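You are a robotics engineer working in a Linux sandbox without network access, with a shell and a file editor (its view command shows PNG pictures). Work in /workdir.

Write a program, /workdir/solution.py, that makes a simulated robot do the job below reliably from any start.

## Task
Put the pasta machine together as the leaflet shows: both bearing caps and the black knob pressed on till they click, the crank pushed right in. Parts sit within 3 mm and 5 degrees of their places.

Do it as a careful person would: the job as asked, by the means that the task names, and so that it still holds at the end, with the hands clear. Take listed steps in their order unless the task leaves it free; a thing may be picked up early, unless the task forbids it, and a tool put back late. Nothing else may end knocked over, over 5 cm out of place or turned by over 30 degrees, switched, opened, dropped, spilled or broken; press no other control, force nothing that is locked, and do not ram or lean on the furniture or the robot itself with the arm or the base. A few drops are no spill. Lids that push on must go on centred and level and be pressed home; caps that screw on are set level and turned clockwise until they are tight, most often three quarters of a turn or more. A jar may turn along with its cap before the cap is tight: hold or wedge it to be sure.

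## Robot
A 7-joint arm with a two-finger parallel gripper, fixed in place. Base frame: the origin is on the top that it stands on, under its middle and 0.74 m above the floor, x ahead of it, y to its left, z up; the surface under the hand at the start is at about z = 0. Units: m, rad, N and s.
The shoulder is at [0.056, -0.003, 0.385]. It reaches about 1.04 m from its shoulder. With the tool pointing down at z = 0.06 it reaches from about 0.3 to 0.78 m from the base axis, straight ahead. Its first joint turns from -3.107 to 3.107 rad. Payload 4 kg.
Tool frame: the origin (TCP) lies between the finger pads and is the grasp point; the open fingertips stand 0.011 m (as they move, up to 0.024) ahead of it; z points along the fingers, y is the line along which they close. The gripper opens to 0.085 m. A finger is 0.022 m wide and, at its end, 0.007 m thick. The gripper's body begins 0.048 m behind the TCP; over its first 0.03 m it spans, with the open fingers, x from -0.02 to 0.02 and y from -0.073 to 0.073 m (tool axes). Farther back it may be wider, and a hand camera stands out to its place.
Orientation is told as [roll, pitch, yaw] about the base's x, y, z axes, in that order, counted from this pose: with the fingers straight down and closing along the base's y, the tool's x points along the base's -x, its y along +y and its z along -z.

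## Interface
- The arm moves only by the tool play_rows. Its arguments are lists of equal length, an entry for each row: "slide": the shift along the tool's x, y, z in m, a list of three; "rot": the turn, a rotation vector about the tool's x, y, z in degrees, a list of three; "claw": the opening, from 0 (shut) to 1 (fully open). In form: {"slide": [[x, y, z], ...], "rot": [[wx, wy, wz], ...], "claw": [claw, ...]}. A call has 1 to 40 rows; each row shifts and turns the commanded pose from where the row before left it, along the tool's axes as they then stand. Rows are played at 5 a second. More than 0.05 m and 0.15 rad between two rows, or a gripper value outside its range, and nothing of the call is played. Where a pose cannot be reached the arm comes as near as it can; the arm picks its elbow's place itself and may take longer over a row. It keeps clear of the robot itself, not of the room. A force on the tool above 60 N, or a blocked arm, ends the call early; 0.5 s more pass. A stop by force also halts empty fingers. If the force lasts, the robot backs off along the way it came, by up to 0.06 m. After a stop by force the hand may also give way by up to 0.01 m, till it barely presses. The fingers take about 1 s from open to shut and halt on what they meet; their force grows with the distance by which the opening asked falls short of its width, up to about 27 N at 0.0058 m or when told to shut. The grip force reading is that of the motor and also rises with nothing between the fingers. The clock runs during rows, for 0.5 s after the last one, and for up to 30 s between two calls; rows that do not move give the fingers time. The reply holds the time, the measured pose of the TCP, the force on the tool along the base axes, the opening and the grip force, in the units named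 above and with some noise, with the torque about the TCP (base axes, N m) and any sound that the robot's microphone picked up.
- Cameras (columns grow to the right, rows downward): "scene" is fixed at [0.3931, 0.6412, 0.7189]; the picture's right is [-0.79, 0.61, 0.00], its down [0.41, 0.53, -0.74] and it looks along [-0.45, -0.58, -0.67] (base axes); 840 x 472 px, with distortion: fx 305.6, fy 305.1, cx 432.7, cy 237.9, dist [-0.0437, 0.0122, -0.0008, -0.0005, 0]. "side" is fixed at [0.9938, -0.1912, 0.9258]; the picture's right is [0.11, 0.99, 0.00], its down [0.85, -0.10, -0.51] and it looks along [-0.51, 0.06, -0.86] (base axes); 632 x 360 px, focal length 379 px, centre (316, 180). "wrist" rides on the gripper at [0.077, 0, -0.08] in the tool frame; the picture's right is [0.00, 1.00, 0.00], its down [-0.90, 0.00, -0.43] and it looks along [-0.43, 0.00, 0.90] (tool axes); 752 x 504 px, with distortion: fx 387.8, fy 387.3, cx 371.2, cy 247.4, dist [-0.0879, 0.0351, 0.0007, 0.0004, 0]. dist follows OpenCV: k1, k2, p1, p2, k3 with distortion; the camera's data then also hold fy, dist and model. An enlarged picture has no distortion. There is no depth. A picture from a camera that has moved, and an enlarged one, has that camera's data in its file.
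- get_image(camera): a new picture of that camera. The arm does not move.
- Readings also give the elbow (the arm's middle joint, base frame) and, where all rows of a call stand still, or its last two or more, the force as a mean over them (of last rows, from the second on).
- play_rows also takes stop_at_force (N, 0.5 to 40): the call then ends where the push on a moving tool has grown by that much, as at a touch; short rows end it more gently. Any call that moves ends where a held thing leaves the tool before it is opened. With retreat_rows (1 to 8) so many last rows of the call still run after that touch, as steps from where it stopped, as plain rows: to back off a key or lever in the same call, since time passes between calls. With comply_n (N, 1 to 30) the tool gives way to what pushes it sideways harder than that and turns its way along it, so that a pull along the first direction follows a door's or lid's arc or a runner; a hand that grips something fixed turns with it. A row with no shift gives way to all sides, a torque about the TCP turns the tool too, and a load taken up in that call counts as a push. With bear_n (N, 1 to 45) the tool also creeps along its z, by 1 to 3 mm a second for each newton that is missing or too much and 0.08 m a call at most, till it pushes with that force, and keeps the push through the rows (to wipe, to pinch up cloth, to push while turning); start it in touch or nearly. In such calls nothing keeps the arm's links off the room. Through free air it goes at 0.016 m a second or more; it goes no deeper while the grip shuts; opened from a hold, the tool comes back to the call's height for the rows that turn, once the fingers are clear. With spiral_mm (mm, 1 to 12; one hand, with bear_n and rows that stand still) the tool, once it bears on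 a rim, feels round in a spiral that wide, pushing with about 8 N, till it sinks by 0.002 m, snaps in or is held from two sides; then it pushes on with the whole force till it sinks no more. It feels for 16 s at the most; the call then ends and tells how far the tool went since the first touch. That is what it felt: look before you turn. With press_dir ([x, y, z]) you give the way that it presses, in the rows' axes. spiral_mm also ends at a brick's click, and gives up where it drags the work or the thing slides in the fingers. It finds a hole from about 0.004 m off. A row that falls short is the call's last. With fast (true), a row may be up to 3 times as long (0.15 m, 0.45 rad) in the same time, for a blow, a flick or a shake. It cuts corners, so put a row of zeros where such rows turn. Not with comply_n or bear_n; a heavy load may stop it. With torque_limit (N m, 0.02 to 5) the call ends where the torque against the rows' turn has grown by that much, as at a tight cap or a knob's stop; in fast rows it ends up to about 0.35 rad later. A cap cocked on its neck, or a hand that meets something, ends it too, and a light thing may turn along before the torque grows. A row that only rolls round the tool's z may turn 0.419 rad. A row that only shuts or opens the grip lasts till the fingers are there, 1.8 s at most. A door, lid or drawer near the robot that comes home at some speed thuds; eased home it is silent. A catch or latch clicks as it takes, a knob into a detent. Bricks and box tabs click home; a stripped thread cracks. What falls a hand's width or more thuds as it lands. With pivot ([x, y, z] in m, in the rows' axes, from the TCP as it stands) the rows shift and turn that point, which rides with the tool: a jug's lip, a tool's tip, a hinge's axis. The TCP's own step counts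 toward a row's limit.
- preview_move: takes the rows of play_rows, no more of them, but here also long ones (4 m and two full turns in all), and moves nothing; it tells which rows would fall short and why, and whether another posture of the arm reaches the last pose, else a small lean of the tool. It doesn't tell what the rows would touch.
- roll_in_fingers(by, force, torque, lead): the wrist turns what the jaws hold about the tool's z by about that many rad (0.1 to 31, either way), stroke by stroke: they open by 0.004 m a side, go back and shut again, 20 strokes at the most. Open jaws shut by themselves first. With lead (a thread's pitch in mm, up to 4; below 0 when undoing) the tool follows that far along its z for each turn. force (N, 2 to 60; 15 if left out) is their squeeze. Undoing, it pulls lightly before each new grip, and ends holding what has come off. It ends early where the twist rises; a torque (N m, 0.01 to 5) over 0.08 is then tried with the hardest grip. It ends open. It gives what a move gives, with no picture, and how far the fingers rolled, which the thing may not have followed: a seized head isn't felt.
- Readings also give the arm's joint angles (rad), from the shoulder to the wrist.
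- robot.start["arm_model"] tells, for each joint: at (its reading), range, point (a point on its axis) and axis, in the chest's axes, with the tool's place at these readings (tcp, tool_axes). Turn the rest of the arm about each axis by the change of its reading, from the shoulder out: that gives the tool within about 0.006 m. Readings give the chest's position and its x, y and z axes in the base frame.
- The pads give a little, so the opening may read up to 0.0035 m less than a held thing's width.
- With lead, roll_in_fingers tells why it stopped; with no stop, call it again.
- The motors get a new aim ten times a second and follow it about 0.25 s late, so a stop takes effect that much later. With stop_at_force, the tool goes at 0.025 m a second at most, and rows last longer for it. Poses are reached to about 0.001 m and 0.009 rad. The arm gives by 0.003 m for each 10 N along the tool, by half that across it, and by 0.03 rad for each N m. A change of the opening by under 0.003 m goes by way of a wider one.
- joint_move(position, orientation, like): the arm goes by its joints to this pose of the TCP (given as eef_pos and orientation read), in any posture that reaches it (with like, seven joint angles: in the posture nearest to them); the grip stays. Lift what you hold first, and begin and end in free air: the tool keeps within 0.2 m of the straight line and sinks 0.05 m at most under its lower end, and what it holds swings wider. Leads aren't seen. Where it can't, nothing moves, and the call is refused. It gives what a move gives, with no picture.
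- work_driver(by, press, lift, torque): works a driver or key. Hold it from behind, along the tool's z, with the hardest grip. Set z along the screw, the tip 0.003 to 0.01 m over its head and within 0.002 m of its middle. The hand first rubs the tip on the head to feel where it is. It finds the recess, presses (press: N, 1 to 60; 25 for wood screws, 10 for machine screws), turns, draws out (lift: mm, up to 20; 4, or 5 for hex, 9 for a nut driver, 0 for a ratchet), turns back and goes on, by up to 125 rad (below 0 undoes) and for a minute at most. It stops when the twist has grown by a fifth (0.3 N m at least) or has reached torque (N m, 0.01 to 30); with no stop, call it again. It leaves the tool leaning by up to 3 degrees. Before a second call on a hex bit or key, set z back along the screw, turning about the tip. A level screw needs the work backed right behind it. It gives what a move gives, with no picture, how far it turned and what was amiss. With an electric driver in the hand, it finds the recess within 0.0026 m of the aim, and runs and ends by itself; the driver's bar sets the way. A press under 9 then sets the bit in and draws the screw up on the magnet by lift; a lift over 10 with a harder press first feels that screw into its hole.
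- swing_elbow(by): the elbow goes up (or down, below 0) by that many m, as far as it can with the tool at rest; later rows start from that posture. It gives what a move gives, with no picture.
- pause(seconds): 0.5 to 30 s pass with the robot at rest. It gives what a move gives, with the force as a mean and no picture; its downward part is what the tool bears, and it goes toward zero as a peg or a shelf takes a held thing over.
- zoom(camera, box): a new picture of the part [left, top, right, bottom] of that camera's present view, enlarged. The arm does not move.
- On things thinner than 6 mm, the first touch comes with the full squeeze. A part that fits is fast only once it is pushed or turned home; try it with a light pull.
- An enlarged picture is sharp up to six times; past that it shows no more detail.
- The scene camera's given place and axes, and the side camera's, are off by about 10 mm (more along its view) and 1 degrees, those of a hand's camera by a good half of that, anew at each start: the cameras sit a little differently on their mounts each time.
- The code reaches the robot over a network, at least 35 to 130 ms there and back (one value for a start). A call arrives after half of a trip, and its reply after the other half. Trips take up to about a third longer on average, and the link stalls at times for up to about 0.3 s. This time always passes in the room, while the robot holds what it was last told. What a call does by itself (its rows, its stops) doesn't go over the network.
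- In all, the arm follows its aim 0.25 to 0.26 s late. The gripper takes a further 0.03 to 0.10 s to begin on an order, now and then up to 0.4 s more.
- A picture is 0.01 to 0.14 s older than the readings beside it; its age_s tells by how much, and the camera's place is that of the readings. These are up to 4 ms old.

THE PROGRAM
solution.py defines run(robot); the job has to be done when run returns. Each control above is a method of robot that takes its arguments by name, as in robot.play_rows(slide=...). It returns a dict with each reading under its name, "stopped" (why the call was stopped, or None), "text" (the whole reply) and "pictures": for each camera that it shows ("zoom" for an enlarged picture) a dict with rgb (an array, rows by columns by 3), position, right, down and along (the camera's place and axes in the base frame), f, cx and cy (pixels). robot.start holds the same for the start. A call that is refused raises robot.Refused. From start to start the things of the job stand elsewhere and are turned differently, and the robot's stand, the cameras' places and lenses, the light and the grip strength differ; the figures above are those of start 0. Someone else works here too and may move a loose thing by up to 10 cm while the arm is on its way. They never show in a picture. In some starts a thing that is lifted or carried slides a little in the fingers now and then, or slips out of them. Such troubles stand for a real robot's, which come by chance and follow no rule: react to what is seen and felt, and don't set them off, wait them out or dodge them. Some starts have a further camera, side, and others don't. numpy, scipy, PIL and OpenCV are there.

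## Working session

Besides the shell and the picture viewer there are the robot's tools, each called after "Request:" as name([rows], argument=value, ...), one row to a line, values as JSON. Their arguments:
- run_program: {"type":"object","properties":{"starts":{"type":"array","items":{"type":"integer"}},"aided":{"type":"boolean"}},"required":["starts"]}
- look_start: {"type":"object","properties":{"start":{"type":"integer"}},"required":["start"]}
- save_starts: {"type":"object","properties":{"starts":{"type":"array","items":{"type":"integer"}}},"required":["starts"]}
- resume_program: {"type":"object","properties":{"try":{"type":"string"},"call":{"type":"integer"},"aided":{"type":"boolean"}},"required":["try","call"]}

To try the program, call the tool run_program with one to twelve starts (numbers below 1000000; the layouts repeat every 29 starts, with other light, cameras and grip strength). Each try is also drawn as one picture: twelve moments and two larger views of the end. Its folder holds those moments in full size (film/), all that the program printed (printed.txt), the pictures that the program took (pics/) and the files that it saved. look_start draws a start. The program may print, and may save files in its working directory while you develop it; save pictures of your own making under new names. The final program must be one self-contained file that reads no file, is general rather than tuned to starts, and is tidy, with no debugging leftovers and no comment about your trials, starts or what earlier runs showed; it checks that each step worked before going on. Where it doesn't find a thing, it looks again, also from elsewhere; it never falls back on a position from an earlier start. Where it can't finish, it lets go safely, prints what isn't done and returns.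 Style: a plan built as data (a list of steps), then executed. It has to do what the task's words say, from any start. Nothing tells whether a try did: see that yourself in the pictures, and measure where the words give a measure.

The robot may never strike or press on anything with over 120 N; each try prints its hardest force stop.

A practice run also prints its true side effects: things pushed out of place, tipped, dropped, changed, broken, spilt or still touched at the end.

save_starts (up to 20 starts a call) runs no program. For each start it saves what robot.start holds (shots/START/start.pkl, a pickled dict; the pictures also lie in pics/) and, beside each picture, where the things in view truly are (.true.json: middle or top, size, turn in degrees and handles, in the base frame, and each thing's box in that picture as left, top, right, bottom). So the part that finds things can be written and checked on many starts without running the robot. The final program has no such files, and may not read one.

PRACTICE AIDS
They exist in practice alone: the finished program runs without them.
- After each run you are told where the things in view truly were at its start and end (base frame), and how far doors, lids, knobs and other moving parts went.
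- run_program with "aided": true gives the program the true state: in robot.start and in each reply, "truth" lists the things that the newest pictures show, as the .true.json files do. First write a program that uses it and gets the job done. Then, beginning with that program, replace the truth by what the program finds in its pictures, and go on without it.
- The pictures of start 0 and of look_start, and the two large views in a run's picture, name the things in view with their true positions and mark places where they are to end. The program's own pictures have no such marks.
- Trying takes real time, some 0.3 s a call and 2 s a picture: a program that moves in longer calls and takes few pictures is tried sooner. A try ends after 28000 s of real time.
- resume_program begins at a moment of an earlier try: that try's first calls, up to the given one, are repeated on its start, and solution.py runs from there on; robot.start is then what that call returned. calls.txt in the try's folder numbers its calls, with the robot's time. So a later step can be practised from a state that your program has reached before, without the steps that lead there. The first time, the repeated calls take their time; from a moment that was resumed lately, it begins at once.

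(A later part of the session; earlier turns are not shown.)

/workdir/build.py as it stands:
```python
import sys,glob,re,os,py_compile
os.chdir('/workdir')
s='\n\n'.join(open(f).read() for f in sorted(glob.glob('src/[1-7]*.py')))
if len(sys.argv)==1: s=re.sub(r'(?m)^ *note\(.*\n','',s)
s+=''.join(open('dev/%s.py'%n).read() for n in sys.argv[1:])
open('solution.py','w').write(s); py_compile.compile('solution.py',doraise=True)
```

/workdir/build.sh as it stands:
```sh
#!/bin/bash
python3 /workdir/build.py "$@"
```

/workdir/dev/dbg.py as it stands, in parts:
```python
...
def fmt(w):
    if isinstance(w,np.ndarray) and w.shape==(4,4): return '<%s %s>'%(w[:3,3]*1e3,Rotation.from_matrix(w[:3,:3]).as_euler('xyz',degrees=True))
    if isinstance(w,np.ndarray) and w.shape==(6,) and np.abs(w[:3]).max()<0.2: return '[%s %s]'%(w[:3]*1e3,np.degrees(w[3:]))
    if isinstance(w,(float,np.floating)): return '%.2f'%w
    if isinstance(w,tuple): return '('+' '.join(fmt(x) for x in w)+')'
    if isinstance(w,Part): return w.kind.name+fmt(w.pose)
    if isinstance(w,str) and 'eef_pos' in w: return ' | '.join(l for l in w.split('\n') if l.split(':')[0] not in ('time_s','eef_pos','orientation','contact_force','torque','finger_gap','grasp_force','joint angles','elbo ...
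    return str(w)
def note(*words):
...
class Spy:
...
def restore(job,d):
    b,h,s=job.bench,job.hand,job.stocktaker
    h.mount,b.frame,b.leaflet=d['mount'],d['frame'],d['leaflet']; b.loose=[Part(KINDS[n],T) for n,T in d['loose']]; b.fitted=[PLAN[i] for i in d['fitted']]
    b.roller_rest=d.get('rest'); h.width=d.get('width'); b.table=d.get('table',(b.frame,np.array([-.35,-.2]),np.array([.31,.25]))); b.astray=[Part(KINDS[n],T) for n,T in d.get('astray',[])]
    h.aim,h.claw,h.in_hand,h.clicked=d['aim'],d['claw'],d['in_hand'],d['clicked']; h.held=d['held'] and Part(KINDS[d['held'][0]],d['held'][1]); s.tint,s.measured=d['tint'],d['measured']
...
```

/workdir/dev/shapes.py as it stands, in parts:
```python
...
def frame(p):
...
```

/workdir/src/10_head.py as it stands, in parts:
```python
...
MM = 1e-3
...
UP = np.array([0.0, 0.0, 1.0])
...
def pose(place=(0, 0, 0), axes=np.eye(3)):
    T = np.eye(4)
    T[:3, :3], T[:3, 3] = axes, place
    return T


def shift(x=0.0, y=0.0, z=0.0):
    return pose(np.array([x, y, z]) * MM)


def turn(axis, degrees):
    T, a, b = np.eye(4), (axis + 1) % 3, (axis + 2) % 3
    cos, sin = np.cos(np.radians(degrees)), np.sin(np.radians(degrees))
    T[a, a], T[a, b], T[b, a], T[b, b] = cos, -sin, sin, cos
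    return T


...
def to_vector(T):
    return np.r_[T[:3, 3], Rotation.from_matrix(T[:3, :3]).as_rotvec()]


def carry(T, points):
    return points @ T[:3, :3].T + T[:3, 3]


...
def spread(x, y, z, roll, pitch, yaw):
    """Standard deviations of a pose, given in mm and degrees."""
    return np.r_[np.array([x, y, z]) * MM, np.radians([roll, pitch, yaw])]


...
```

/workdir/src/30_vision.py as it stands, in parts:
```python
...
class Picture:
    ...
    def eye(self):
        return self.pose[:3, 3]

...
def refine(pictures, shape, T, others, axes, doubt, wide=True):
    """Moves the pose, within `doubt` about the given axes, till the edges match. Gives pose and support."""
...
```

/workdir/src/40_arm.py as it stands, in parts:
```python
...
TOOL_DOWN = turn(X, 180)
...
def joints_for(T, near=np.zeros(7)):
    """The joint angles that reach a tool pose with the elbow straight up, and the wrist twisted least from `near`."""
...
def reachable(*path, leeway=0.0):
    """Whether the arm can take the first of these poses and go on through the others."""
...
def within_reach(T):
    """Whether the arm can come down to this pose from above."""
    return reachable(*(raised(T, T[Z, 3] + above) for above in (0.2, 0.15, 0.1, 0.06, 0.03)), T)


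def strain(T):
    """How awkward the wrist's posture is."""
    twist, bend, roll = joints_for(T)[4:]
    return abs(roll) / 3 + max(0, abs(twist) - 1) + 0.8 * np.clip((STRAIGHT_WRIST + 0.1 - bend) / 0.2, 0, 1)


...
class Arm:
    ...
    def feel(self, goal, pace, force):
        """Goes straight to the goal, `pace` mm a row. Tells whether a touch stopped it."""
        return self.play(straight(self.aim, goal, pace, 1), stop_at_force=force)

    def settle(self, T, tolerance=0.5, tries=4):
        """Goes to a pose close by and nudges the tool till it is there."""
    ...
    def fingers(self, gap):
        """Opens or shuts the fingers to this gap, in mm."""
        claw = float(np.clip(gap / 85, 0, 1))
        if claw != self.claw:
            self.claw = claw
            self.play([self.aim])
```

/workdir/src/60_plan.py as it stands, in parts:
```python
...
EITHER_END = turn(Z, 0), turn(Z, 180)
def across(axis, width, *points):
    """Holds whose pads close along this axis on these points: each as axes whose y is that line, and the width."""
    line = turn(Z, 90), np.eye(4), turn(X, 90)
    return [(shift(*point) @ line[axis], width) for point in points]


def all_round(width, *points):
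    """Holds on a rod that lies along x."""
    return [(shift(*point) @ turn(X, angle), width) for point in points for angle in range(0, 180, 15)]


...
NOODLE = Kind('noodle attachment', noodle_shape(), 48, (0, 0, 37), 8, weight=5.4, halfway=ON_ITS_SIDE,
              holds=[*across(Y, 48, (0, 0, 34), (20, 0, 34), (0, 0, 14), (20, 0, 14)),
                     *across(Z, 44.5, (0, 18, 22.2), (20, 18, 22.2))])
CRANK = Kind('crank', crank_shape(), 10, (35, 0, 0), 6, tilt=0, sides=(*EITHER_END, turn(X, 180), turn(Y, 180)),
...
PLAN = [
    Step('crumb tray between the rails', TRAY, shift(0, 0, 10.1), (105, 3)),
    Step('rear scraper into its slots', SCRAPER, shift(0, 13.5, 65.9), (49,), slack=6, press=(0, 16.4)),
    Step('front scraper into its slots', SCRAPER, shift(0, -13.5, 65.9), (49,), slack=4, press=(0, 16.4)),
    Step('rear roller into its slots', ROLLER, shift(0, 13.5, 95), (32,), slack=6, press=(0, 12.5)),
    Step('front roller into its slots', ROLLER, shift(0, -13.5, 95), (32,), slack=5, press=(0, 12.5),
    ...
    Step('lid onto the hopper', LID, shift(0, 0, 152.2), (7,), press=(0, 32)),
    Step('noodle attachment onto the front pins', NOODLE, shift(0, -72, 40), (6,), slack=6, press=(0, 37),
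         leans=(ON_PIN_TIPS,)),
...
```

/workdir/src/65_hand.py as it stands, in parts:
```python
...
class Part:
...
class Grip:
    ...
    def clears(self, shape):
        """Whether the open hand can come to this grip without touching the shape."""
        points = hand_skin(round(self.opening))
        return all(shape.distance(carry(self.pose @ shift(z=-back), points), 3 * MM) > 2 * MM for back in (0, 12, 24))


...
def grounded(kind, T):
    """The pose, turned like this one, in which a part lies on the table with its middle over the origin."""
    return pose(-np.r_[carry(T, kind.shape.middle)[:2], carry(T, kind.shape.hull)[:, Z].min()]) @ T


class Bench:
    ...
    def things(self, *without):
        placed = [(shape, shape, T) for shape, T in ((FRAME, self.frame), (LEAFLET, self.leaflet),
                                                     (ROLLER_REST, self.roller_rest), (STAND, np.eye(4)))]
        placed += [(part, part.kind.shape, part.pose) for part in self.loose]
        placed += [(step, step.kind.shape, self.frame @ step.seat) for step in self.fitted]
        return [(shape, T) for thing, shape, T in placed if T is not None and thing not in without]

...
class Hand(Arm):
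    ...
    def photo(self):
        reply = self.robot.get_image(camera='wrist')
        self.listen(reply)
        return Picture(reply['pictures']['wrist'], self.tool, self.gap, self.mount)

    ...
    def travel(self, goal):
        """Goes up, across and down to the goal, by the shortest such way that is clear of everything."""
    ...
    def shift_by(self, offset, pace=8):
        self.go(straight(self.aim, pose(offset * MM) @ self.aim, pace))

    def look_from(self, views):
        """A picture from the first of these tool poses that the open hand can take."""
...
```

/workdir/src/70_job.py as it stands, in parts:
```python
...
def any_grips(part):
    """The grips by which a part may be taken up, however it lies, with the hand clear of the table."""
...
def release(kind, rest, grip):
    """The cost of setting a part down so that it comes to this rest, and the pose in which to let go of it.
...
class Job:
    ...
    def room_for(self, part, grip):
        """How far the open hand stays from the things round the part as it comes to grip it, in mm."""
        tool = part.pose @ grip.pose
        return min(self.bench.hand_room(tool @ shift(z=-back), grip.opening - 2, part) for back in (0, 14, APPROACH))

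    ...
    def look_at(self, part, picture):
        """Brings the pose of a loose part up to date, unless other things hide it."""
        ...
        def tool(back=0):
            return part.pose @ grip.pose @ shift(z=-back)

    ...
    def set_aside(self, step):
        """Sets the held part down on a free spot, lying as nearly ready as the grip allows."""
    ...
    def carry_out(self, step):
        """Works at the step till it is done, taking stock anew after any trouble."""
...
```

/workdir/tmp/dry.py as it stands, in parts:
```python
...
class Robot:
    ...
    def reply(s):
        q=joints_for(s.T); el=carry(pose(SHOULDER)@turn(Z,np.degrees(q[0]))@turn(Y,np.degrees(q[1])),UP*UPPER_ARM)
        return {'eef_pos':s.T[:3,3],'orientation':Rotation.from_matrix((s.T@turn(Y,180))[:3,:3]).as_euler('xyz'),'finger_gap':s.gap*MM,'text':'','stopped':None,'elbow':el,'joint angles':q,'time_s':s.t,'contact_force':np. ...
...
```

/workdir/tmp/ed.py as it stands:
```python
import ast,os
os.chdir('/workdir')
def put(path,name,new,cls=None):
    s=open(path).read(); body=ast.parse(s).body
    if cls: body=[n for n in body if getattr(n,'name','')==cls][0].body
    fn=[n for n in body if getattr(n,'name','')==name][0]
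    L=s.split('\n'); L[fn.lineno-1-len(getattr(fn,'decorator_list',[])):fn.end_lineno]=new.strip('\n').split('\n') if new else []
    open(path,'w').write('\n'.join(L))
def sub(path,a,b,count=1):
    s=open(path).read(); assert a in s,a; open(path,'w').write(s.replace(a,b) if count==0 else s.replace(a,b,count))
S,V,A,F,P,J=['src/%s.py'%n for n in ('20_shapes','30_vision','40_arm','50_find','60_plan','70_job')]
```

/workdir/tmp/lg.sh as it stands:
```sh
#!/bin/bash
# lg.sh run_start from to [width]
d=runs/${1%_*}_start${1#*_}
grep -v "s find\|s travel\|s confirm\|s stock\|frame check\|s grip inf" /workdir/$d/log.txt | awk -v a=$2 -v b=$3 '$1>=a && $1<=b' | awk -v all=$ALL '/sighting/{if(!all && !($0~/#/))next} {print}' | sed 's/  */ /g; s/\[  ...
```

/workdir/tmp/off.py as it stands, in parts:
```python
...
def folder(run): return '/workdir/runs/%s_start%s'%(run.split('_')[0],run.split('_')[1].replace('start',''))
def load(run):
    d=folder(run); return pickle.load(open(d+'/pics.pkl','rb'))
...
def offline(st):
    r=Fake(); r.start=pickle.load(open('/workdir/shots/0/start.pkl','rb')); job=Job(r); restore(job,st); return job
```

View /workdir/tmp/a.png

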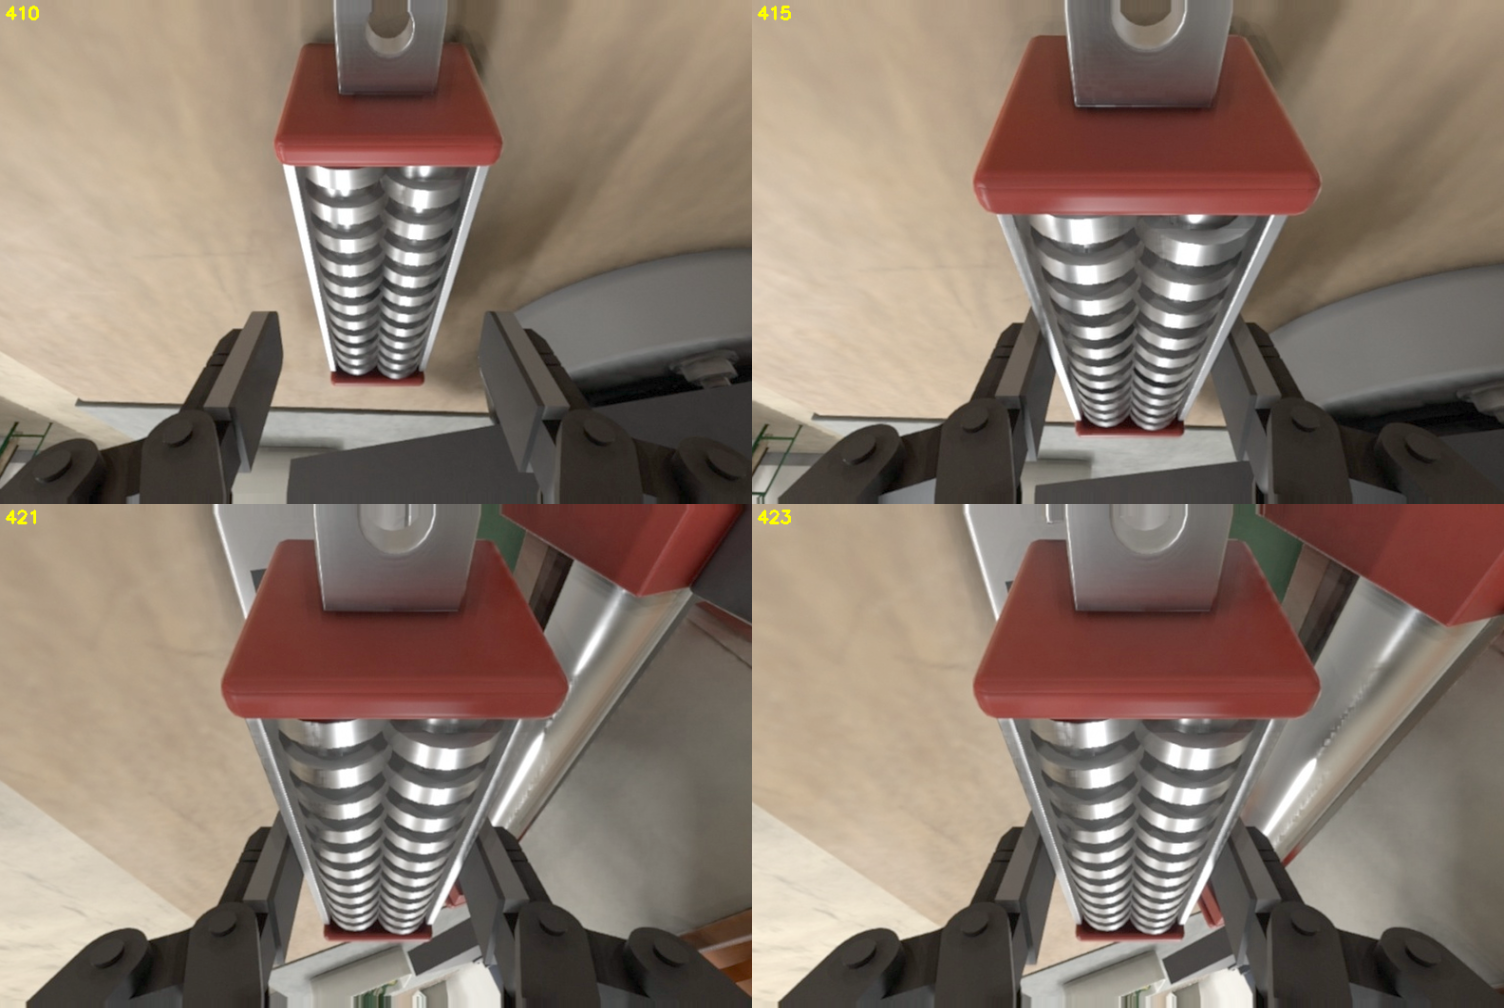

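```bash
cd /workdir && cat > tmp/q3.py <<'EOF'
from off import *
st=pickle.load(open(folder('035_325')+'/state_c611.pkl','rb'))
job=offline(st); b=job.bench
print([fmt(inv(b.frame)@p.pose) for p in b.astray])
step=[s for s in PLAN if s.kind is NOODLE][0]
for name,T in (('as is',b.astray[-1].pose),('behind',b.frame@shift(0,-57,40)),('seat',b.frame@shift(0,-72,40)),('front',b.frame@shift(0,-79.5,40)@turn(Z,5))):
  for roll in (0,6,12,18):
   for z in (40,):
    kind=replace(NOODLE,holds=[(shift(0,22.6,z)@turn(X,-roll),2.7)])
    part=Part(kind,T); res=[]
    for g in any_grips(part):
        if reachable(T@g.pose) and g.clears(kind.shape) and within_reach(T@g.pose):
            tips=carry(g.pose,np.array([[x,0,24] for x in(-11,11)])*MM)[:,2]/MM
            res.append((round(job.room_for(part,g),1),round(g.cost,1),tips.round(1).tolist(),fmt(g.pose)))
    print(name,roll,len(res),sorted(res,key=lambda r:r[1]+max(0,4-r[0])**2/2)[:2])
EOF
cd tmp && python3 q3.py
```

```text
['<[ -0.24 -64.22  39.93] [  0.07  -0.14 175.05]>']
as is 0 24 [(np.float64(1.5), np.float64(6.3), [43.9, 40.1], '<[-4.51 22.6  65.61] [180.  10. 180.]>'), (np.float64(1.5), np.float64(6.3), [40.1, 43.9], '<[-4.51 22.6  65.61] [180. -10.   0.]>')]
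as is 6 29 [(np.float64(10.2), np.float64(5.2), [40.9, 37.1], '<[-3.99 24.97 62.53] [-173.91    9.94 -178.94]>'), (np.float64(10.2), np.float64(5.2), [37.1, 40.9], '<[-3.99 24.97 62.53] [173.91  -9.94   1.06]>')]
as is 12 24 [(np.float64(20.5), np.float64(5.6), [40.9, 37.2], '<[-3.99 27.31 62.16] [-167.82    9.78 -177.9 ]>'), (np.float64(20.5), np.float64(5.6), [37.2, 40.9], '<[-3.99 27.31 62.16] [167.82  -9.78   2.1 ]>')]
as is 18 32 [(np.float64(27.7), np.float64(4.8), [36.2, 36.2], '<[-0.   28.78 59.02] [-162.    0. -180.]>'), (np.float64(27.7), np.float64(4.8), [36.2, 36.2], '<[-0.   28.78 59.02] [162.   0.   0.]>')]
behind 0 23 [(np.float64(-0.3), np.float64(6.3), [42.0, 42.0], '<[  0.  -22.6  66. ] [180.   0.  -0.]>'), (np.float64(-0.3), np.float64(6.3), [42.0, 42.0], '<[  0.  -22.6  66. ] [180.   0. 180.]>')]
behind 6 26 [(np.float64(4.3), np.float64(5.2), [39.0, 39.0], '<[ -0.   -25.    62.87] [-174.    0.    0.]>'), (np.float64(4.3), np.float64(5.2), [39.0, 39.0], '<[ -0.   -25.    62.87] [174.   0. 180.]>')]
behind 12 25 [(np.float64(11.7), np.float64(5.6), [40.9, 37.2], '<[  3.99 -27.31  62.16] [-167.82    9.78    2.1 ]>'), (np.float64(11.7), np.float64(5.6), [37.2, 40.9], '<[  3.99 -27.31  62.16] [ 167.82   -9.78 -177.9 ]>')]
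behind 18 31 [(np.float64(22.2), np.float64(4.8), [36.2, 36.2], '<[ -0.   -28.78  59.02] [-162.    0.    0.]>'), (np.float64(22.2), np.float64(4.8), [36.2, 36.2], '<[ -0.   -28.78  59.02] [162.   0. 180.]>')]
seat 0 23 [(np.float64(5.8), np.float64(4.8), [39.0, 39.0], '<[  0.  -22.6  63. ] [180.   0.  -0.]>'), (np.float64(5.8), np.float64(4.8), [39.0, 39.0], '<[  0.  -22.6  63. ] [180.   0. 180.]>')]
seat 6 27 [(np.float64(15.2), np.float64(5.2), [40.9, 37.1], '<[  3.99 -24.97  62.53] [-173.91    9.94    1.06]>'), (np.float64(15.2), np.float64(5.2), [37.1, 40.9], '<[  3.99 -24.97  62.53] [ 173.91   -9.94 -178.94]>')]
seat 12 25 [(np.float64(25.5), np.float64(5.6), [40.9, 37.2], '<[  3.99 -27.31  62.16] [-167.82    9.78    2.1 ]>'), (np.float64(25.5), np.float64(5.6), [37.2, 40.9], '<[  3.99 -27.31  62.16] [ 167.82   -9.78 -177.9 ]>')]
seat 18 29 [(30.0, np.float64(4.8), [36.2, 36.2], '<[ -0.   -28.78  59.02] [-162.    0.    0.]>'), (30.0, np.float64(4.8), [36.2, 36.2], '<[ -0.   -28.78  59.02] [162.   0. 180.]>')]
front 0 23 [(np.float64(12.1), np.float64(4.8), [39.0, 39.0], '<[  0.  -22.6  63. ] [180.   0.  -0.]>'), (np.float64(12.1), np.float64(4.8), [39.0, 39.0], '<[  0.  -22.6  63. ] [180.   0. 180.]>')]
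front 6 26 [(np.float64(19.8), np.float64(5.2), [40.9, 37.1], '<[  3.99 -24.97  62.53] [-173.91    9.94    1.06]>'), (np.float64(19.8), np.float64(5.2), [37.1, 40.9], '<[  3.99 -24.97  62.53] [ 173.91   -9.94 -178.94]>')]
front 12 25 [(30.0, np.float64(5.6), [40.9, 37.2], '<[  3.99 -27.31  62.16] [-167.82    9.78    2.1 ]>'), (30.0, np.float64(5.6), [37.2, 40.9], '<[  3.99 -27.31  62.16] [ 167.82   -9.78 -177.9 ]>')]
front 18 31 [(30.0, np.float64(4.8), [36.2, 36.2], '<[ -0.   -28.78  59.02] [-162.    0.    0.]>'), (30.0, np.float64(4.8), [36.2, 36.2], '<[ -0.   -28.78  59.02] [162.   0. 180.]>')]
```

```bash
cd /workdir && cat > dev/res.py <<'EOF'

def resumed(robot,path):
    spy=Spy(robot); job=Job(spy); restore(job,pickle.load(open(path,'rb'))); job.hand.aim=job.hand.tool
    return spy,job
EOF
cat > dev/x1.py <<'EOF'

def run(robot):
    spy,job=resumed(robot,'/workdir/runs/035_start325/state_c611.pkl'); b,h=job.bench,job.hand
    step=[s for s in PLAN if s.kind is NOODLE][0]
    part=b.astray.pop(); b.loose.append(part)
    side=1 if (inv(b.frame)@part.pose)[Y,Y]<0 else -1
    gs=[turn(Z,0 if side>0 else 180)@shift(0,22.6,40)@turn(X,-8)@TOOL_DOWN@e@shift(z=3-24) for e in EITHER_END]
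    g=Grip(0,min(gs,key=lambda T:strain(part.pose@T)),2.7,11)
    try:
        print('room',job.room_for(part,g))
        h.look_from([pose(UP*0.1)@part.pose@g.pose@shift(z=-40)])
        h.fingers(g.opening); h.travel(part.pose@g.pose@shift(z=-28)); h.settle(part.pose@g.pose@shift(z=-28),1.0)
        job.look_at(part,h.photo())
        T=part.pose@g.pose
        print('touch',h.feel(T@shift(z=-6),4,6),h.feel(T@shift(z=8),1,4),fmt(to_vector(inv(T)@h.tool)))
        h.settle(h.tool@shift(z=-0.5),0.8,1); h.photo()
        h.fingers(0); print('gap',h.gap,h.reply['grasp_force'],h.reply['contact_force'])
        b.loose.remove(part); h.held,h.in_hand,h.width=part,inv(h.tool)@part.pose,2.7
        def look():
            p=h.photo(); f,s=refine([p],NOODLE.shape,h.tool@h.in_hand,b.things(),h.tool@shift(z=20),spread(2,2,2,8,4,2)); note('held',Part(NOODLE,f),p,s)
            print(fmt(inv(b.frame)@f),round(s,2),h.gap,h.reply['contact_force']); h.in_hand=inv(h.tool)@f
        look()
        for i in range(4):
            print('stopped',h.feel(pose(UP*0.01)@h.aim,4,16)); look()
        h.shift_by(-40*b.frame[:3,Y]); look()
        job.set_aside(step)
        print(fmt(b.loose[-1]))
    except Trouble as e: print('trouble',e)
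    finally: pickle.dump(spy.pics,open('pics.pkl','wb'))
EOF
./build.sh dbg res x1
```

```text
(no output)
```

Request:
resume_program(try="035_start325", call=611)

```text
start 325: the program ran to its end; ended at 1189 s after 24 calls; force stops 0; side effects: none; picture: runs/036_start325/film.png
truly, at the start (base frame, m): crumb tray middle [0.211, 0.336, 0.01], turned -170.0 degrees; scraper middle [0.693, 0.378, 0.012], turned 179.0 degrees; steel roller middle [0.687, 0.227, 0.02], turned 98.0 degrees; scraper middle [0.687, 0.311, 0.012], turned 169.0 degrees; steel roller middle [0.696, 0.168, 0.02], turned 98.0 degrees; hopper middle [0.622, 0.039, 0.023], turned 177.0 degrees; hopper lid middle [0.122, 0.251, 0.017], turned -180.0 degrees; noodle attachment middle [0.192, 0.157, 0.026], turned 167.0 degrees; crank middle [0.286, -0.025, 0.009], turned -148.0 degrees; bearing cap middle [0.47, 0.345, 0.021], turned -118.0 degrees; bearing cap middle [0.352, 0.318, 0.021], turned -76.0 degrees; gap knob middle [0.54, 0.356, 0.01], turned -4.0 degrees; pasta machine frame middle [0.444, 0.2, 0.058], turned -180.0 degrees; leaflet middle [0.642, -0.132, 0.133], turned 173.0 degrees; roller rest middle [0.692, 0.198, 0.007], turned -172.0 degrees
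truly, at the end (base frame, m): crumb tray middle [0.435, 0.18, 0.02], turned -180.0 degrees; scraper middle [0.435, 0.194, 0.078], turned -180.0 degrees; steel roller middle [0.434, 0.193, 0.095], turned -90.0 degrees; scraper middle [0.436, 0.166, 0.078], turned -180.0 degrees; steel roller middle [0.435, 0.166, 0.095], turned 90.0 degrees; hopper middle [0.435, 0.18, 0.136], turned -180.0 degrees; hopper lid middle [0.435, 0.18, 0.169], turned -180.0 degrees; noodle attachment middle [0.435, 0.244, 0.066], turned 175.0 degrees; crank middle [0.286, -0.025, 0.009], turned -148.0 degrees; bearing cap middle [0.351, 0.18, 0.122], turned 179.0 degrees; bearing cap middle [0.519, 0.18, 0.122], turned -180.0 degrees; gap knob middle [0.54, 0.356, 0.01], turned -4.0 degrees; pasta machine frame middle [0.444, 0.2, 0.058], turned -180.0 degrees; roller rest middle [0.692, 0.198, 0.007], turned -172.0 degrees
room 11.577684214370608
touch True True [[ 0.5  -0.47 -8.95] [ 0.09  0.05 -0.28]]
gap 0.3 23.7 [-0.3, -0.7, -0.4]
<[  0.1  -64.39  40.29] [  0.14  -0.36 175.04]> 0.63 0.3 [-0.3, -0.7, -0.4]
stopped False
<[  0.73 -60.39  52.89] [ -7.22   0.48 174.83]> 0.6 0.3 [-0.8, 0.0, 0.6]
stopped False
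<[ -2.56 -65.14  58.57] [ -0.82   0.6  174.96]> 0.64 0.3 [-0.1, -0.6, 0.2]
stopped False
<[ -3.77 -72.25  67.73] [  6.63  -0.15 175.18]> 0.56 0.3 [0.3, -0.1, -0.6]
stopped False
<[ -3.64 -77.88  77.34] [ 12.23  -0.26 175.11]> 0.51 0.3 [-0.1, 0.5, 0.1]
<[   4.23 -129.03   76.8 ] [ 23.04   6.14 172.09]> 0.37 0.3 [-0.1, -0.2, -0.5]
trouble it is no longer in the fingers
```

```bash
cd /workdir && cat > tmp/q3.py <<'EOF'
from off import *
step=[s for s in PLAN if s.kind is NOODLE][0]
for run,tag in (('035_325','c611'),('035_300','9'),('035_318','9')):
 st=pickle.load(open(folder(run)+'/state_%s.pkl'%tag,'rb'))
 job=offline(st); b=job.bench; b.loose=[p for p in b.loose if p.kind is not NOODLE]
 for name,T in (('as is',b.frame@shift(0,-64.4,40)@turn(Z,-5)),('behind',b.frame@shift(0,-57,40)),('seat',b.frame@shift(0,-72,40)),('front',b.frame@shift(0,-79.5,40)@turn(Z,5))):
  for roll in (35,43):
    kind=replace(NOODLE,holds=[(shift(x,0,22.2)@turn(X,roll),65) for x in (0,20)])
    part=Part(kind,T); res=[]
    for g in any_grips(part):
        if reachable(T@g.pose) and g.clears(kind.shape) and within_reach(T@g.pose):
            res.append((float(round(job.room_for(part,g),1)),float(round(g.cost,1)),float(round(release(kind,grounded(kind,np.eye(4)),g)[0],1)),fmt(g.pose),str(joints_for(T@g.pose)[4:])))
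    print(run,name,roll,len(res),*sorted(res,key=lambda r:r[1]+r[2]+max(0,4-r[0])**2/2+99*(r[0]<0))[:1])
EOF
cd tmp && python3 q3.py
```

```text
035_325 as is 35 294 (5.0, 5.1, 0.6, '<[ -0.   -11.43  38.52] [145.   0. 180.]>', '[ 0.37  1.24 -1.14]')
035_325 as is 43 296 (4.4, 1.9, 6.2, '<[ 1.72 -6.67 29.35] [ 136.56   -7.3  -173.14]>', '[ 0.55  1.27 -1.3 ]')
035_325 behind 35 298 (-1.2, 5.1, 0.6, '<[ -0.   -11.43  38.52] [145.   0. 180.]>', '[ 0.42  1.18 -1.11]')
035_325 behind 43 306 (2.2, 5.4, 4.5, '<[ -0.   -13.59  36.77] [137.   0. 180.]>', '[ 0.46  1.36 -1.14]')
035_325 seat 35 301 (13.3, 5.1, 0.6, '<[ -0.   -11.43  38.52] [145.   0. 180.]>', '[ 0.41  1.22 -1.11]')
035_325 seat 43 300 (10.9, 1.9, 6.2, '<[-1.72 -6.67 29.35] [136.56   7.3  173.14]>', '[ 0.33  1.53 -1.03]')
035_325 front 35 286 (20.0, 5.1, 0.6, '<[ -0.   -11.43  38.52] [145.   0. 180.]>', '[ 0.44  1.19 -1.08]')
035_325 front 43 299 (18.7, 1.9, 6.2, '<[-1.72 -6.67 29.35] [136.56   7.3  173.14]>', '[ 0.37  1.51 -1.  ]')
035_300 as is 35 297 (5.0, 5.1, 0.6, '<[ -0.   -11.43  38.52] [145.   0. 180.]>', '[ 0.42  1.18 -1.12]')
035_300 as is 43 306 (4.4, 1.9, 6.2, '<[ 1.72 -6.67 29.35] [ 136.56   -7.3  -173.14]>', '[ 0.61  1.19 -1.3 ]')
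035_300 behind 35 291 (-1.2, 5.1, 0.6, '<[ -0.   -11.43  38.52] [145.   0. 180.]>', '[ 0.48  1.12 -1.09]')
035_300 behind 43 312 (2.2, 5.4, 4.5, '<[ -0.   -13.59  36.77] [137.   0. 180.]>', '[ 0.51  1.28 -1.13]')
035_300 seat 35 285 (13.3, 5.1, 0.6, '<[ -0.   -11.43  38.52] [145.   0. 180.]>', '[ 0.46  1.15 -1.09]')
035_300 seat 43 308 (10.9, 1.9, 6.2, '<[-1.72 -6.67 29.35] [136.56   7.3  173.14]>', '[ 0.38  1.46 -1.01]')
035_300 front 35 308 (20.0, 5.1, 0.6, '<[ -0.   -11.43  38.52] [145.   0. 180.]>', '[ 0.49  1.12 -1.07]')
035_300 front 43 319 (18.7, 1.9, 6.2, '<[-1.72 -6.67 29.35] [136.56   7.3  173.14]>', '[ 0.42  1.43 -0.98]')
035_318 as is 35 297 (5.0, 5.1, 0.6, '<[ -0.   -11.43  38.52] [145.   0. 180.]>', '[ 0.38  1.29 -1.11]')
035_318 as is 43 302 (4.4, 1.9, 6.2, '<[ 1.72 -6.67 29.35] [ 136.56   -7.3  -173.14]>', '[ 0.55  1.31 -1.26]')
035_318 behind 35 294 (-1.2, 5.1, 0.6, '<[ -0.   -11.43  38.52] [145.   0. 180.]>', '[ 0.42  1.22 -1.08]')
035_318 behind 43 301 (2.2, 5.4, 4.5, '<[ -0.   -13.59  36.77] [137.   0. 180.]>', '[ 0.46  1.4  -1.1 ]')
035_318 seat 35 292 (13.3, 5.1, 0.6, '<[ -0.   -11.43  38.52] [145.   0. 180.]>', '[ 0.41  1.26 -1.08]')
035_318 seat 43 303 (10.9, 1.9, 6.2, '<[-1.72 -6.67 29.35] [136.56   7.3  173.14]>', '[ 0.34  1.59 -1.  ]')
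035_318 front 35 280 (20.0, 5.1, 0.6, '<[ -0.   -11.43  38.52] [145.   0. 180.]>', '[ 0.44  1.23 -1.05]')
035_318 front 43 301 (18.7, 1.9, 6.2, '<[-1.72 -6.67 29.35] [136.56   7.3  173.14]>', '[ 0.38  1.56 -0.97]')
```

```bash
cd /workdir && cat > tmp/e.py <<'EOF'
from ed import *
sub(P,'''                     *across(Z, 44.5, (0, 18, 22.2), (20, 18, 22.2))])''','''                     *across(Z, 44.5, (0, 18, 22.2), (20, 18, 22.2)), *slantwise(43, 65, (0, 0, 22.2), (20, 0, 22.2))])''')
put(P,'all_round','''
def slantwise(angle, width, *points):
    """Holds whose closing line is turned by this angle from y toward z."""
    return [(shift(*point) @ turn(X, angle), width) for point in points]


def all_round(width, *points):
    """Holds on a rod that lies along x."""
    return [hold for angle in range(0, 180, 15) for hold in slantwise(angle, width, *points)]
''')
sub(P,"slack=6, press=(0, 37),","slack=6, press=(0, 44.5),")
EOF
PYTHONPATH=tmp python3 tmp/e.py
cat > dev/x1.py <<'EOF'

def run(robot):
    spy,job=resumed(robot,'/workdir/runs/035_start325/state_c611.pkl'); b,h=job.bench,job.hand
    step=[s for s in PLAN if s.kind is NOODLE][0]
    part=b.astray.pop(); b.loose.append(part)
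    try:
        job.carry_out(step)
    except Trouble as e: print('trouble',e)
    finally: pickle.dump(spy.pics,open('pics.pkl','wb'))
EOF
./build.sh dbg res x1
```

```text
(no output)
```

Request:
resume_program(try="035_start325", call=611)

```text
start 325: the program ran to its end; ended at 1406 s after 101 calls; force stops 0; side effects: none; picture: runs/037_start325/film.png
truly, at the start (base frame, m): crumb tray middle [0.211, 0.336, 0.01], turned -170.0 degrees; scraper middle [0.693, 0.378, 0.012], turned 179.0 degrees; steel roller middle [0.687, 0.227, 0.02], turned 98.0 degrees; scraper middle [0.687, 0.311, 0.012], turned 169.0 degrees; steel roller middle [0.696, 0.168, 0.02], turned 98.0 degrees; hopper middle [0.622, 0.039, 0.023], turned 177.0 degrees; hopper lid middle [0.122, 0.251, 0.017], turned -180.0 degrees; noodle attachment middle [0.192, 0.157, 0.026], turned 167.0 degrees; crank middle [0.286, -0.025, 0.009], turned -148.0 degrees; bearing cap middle [0.47, 0.345, 0.021], turned -118.0 degrees; bearing cap middle [0.352, 0.318, 0.021], turned -76.0 degrees; gap knob middle [0.54, 0.356, 0.01], turned -4.0 degrees; pasta machine frame middle [0.444, 0.2, 0.058], turned -180.0 degrees; leaflet middle [0.642, -0.132, 0.133], turned 173.0 degrees; roller rest middle [0.692, 0.198, 0.007], turned -172.0 degrees
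truly, at the end (base frame, m): crumb tray middle [0.435, 0.18, 0.02], turned -180.0 degrees; scraper middle [0.435, 0.194, 0.078], turned -180.0 degrees; steel roller middle [0.434, 0.193, 0.095], turned -90.0 degrees; steel roller middle [0.435, 0.166, 0.095], turned 90.0 degrees; hopper middle [0.435, 0.18, 0.136], turned -180.0 degrees; hopper lid middle [0.435, 0.18, 0.169], turned -180.0 degrees; noodle attachment middle [0.435, 0.252, 0.066], turned 0.0 degrees; crank middle [0.286, -0.025, 0.009], turned -148.0 degrees; bearing cap middle [0.351, 0.18, 0.122], turned 179.0 degrees; bearing cap middle [0.519, 0.18, 0.122], turned -180.0 degrees; gap knob middle [0.54, 0.356, 0.01], turned -4.0 degrees; pasta machine frame middle [0.444, 0.2, 0.058], turned -180.0 degrees; roller rest middle [0.692, 0.198, 0.007], turned -172.0 degrees
```

```bash
cd /workdir && tmp/lg.sh 037_325 0 400 250
```

```text
 0 1153s grip 1.48 17.90 <[4.25 -0. 52.85] [180. -15. 180.]> [0.18 0.85 0. 2.14 -0.4 -0.12 0.22] [0.89 0.84 0. 1.81 0.68 0.69 -1.42]
 0 1153s righting noodle attachment<[435.15 244.59 39.93] [0.09 -0.13 -4.87]> 5476 8.56 1.89 <[-1.72 6.67 29.35] [136.56 -7.3 6.86]> 65 4.18 <[0. 0. 0.] [0. 0. 0.]> 0 <[0.22 -0.85 8.32] [11.63 2.98 0.3]>
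 3 1187s look noodle attachment<[434.48 244.4 40.] [0.07 -0.1 -4.84]> #1 0.69 [[-0.66 -0.18 0.07] [-0.02 0.03 0.03]]
 7 1191s look noodle attachment<[434.3 244.38 39.78] [0.13 -0.07 -4.96]> #2 0.77 [[-0.17 -0.05 -0.22] [0.07 0.02 -0.12]]
 12 1198s closed 65.40 28.60 [-0.4, 0.2, 2.0] [[-0.4 0.11 -1.01] [-0.28 -0.17 -0.22]] [0.96 1.18 0.03 1.33 0.52 1.26 -1.28]
 12 1198s draw out [-0.16 0.15 0.97] 45
 14 1202s held noodle attachment<[427.49 251.11 82.98] [0.34 -0.14 -4.7]> #3 0.84 [[0.3 0.03 -0.21] [0.11 0.31 -0.03]] 65.40 [0.9, -0.3, -5.5]
 14 1202s grip 2.58 17.90 <[4.25 -0. 52.85] [180. -15. 180.]> [0.18 0.85 0. 2.14 -0.4 -0.12 0.22] [0.89 0.84 0. 1.81 0.68 0.69 -1.42]
 20 1223s held noodle attachment<[501.45 65.55 28.14] [11.63 2.49 -179.19]> #4 0.82 [[0.13 0.33 -0.18] [-0.1 0.2 -0.04]] 65.40 [-0.2, -0.3, -5.7]
 22 1226s aside False <[500.91 66.54 8.17] [11.67 2.82 -179.56]> <[501.42 67.32 8.25] [11.51 2.6 -179.49]> 
 23 1227s open 75.20 [1.1, 0.4, -0.1] 
 43 1263s sighting noodle attachment<[498.69 69.69 0.19] [0.16 -0.05 178.53]> 481.58 0.57 5.07 #5 #6
 66 1330s sighting noodle attachment<[498.69 69.34 0.14] [-0.44 -0.03 -1.53]> 582.84 0.47 -0.07 #7 #8
 66 1330s grip 2.61 12.76 <[-4.25 0. 52.85] [180. -15. 0.]> [0.21 0.85 0. 2.15 -0.56 -0.13 0.33] [0.89 0.84 0. 1.81 0.68 0.69 -1.42]
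 69 1359s look noodle attachment<[498.67 69.32 0.21] [-0.44 -0.04 -1.54]> #9 0.70 [[-0.02 -0.02 0.07] [0. -0.01 -0.01]]
 75 1366s look noodle attachment<[498.69 69.52 -0.03] [-0.43 -0.13 -1.5]> #10 0.67 [[-0.02 0.2 -0.24] [0.01 -0.09 0.03]]
 79 1372s closed 48.10 28.50 [-1.1, 0.2, 2.8] [[-0.05 0.43 0.11] [0.18 -0. -0.09]] [0.37 0.86 0.24 2.15 0.77 -0.15 -1.04]
 81 1373s held noodle attachment<[498.19 69.3 9.12] [-0.43 -0.23 -1.42]> #11 0.80 [[-0.07 0.12 0.13] [0.02 0.21 -0.08]] 48.10 [0.9, -0.1, -4.0]
 86 1387s held noodle attachment<[435.45 244.36 73.98] [-18.94 0.25 0.1]> #12 0.76 [[0.14 -0.07 0.1] [0.09 0.05 -0.08]] 48.10 [0.0, -1.2, -5.3]
 86 1387s local [[0.05 0.22 -0.] [-0. 0. -0.05]] 0.81
 88 1389s held noodle attachment<[434.46 243.95 63.68] [-18.71 0.17 0.1]> #13 0.69 [[-0.03 0.07 -0.04] [0.21 0.07 0.09]] 48.10 [-0.8, -0.3, -5.0]
 91 1392s held noodle attachment<[434.33 244.11 55.55] [-19. 0.02 0.09]> #14 0.72 [[-0.06 0.15 -0.02] [0.13 -0. 0.05]] 48.10 [-0.9, -1.0, -4.7]
 91 1392s entered 6 [[-0.59 -0.17 2.13] [-0.02 0.01 0.01]] 
 93 1394s held noodle attachment<[435.31 244.01 54.26] [-18.78 -0.22 0.21]> #15 0.70 [[0.05 -0.14 0.01] [0.14 0.07 0.07]] 48.10 [-1.6, -1.7, -2.9]
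 93 1394s down [[0.39 0.16 0.89] [0.21 -0.26 0.05]] stopped in row 5: TOUCH [0.95 0.84 0.1 1.81 0.57 0.66 -1.32]
 94 1395s open 54.80 [0.4, -0.4, -0.3] 
 101 1406s local [[-0.07 -0.32 -0.02] [-0. 0. 0.06]] 0.62
 101 1406s seated noodle attachment<[435.46 252.19 39.84] [-0.06 0. -179.86]> #16 #17 0.81 [[-0.56 0.18 -0.16] [-0.04 0.01 0.07]]
```

```bash
cd /workdir && ./build.sh && python3 tmp/lint.py | grep -v shadows; wc -l solution.py; cat build.sh; ls
```

```text
unused top ['run']
undefined []
unused attrs set()
2053 lines
2052 solution.py
#!/bin/bash
python3 /workdir/build.py "$@"
__pycache__
build.py
build.sh
dev
log.txt
pics
runs
shots
solution.py
src
src_v1
src_v2
src_v3
src_v4
start0
state_0.pkl
tmp
```

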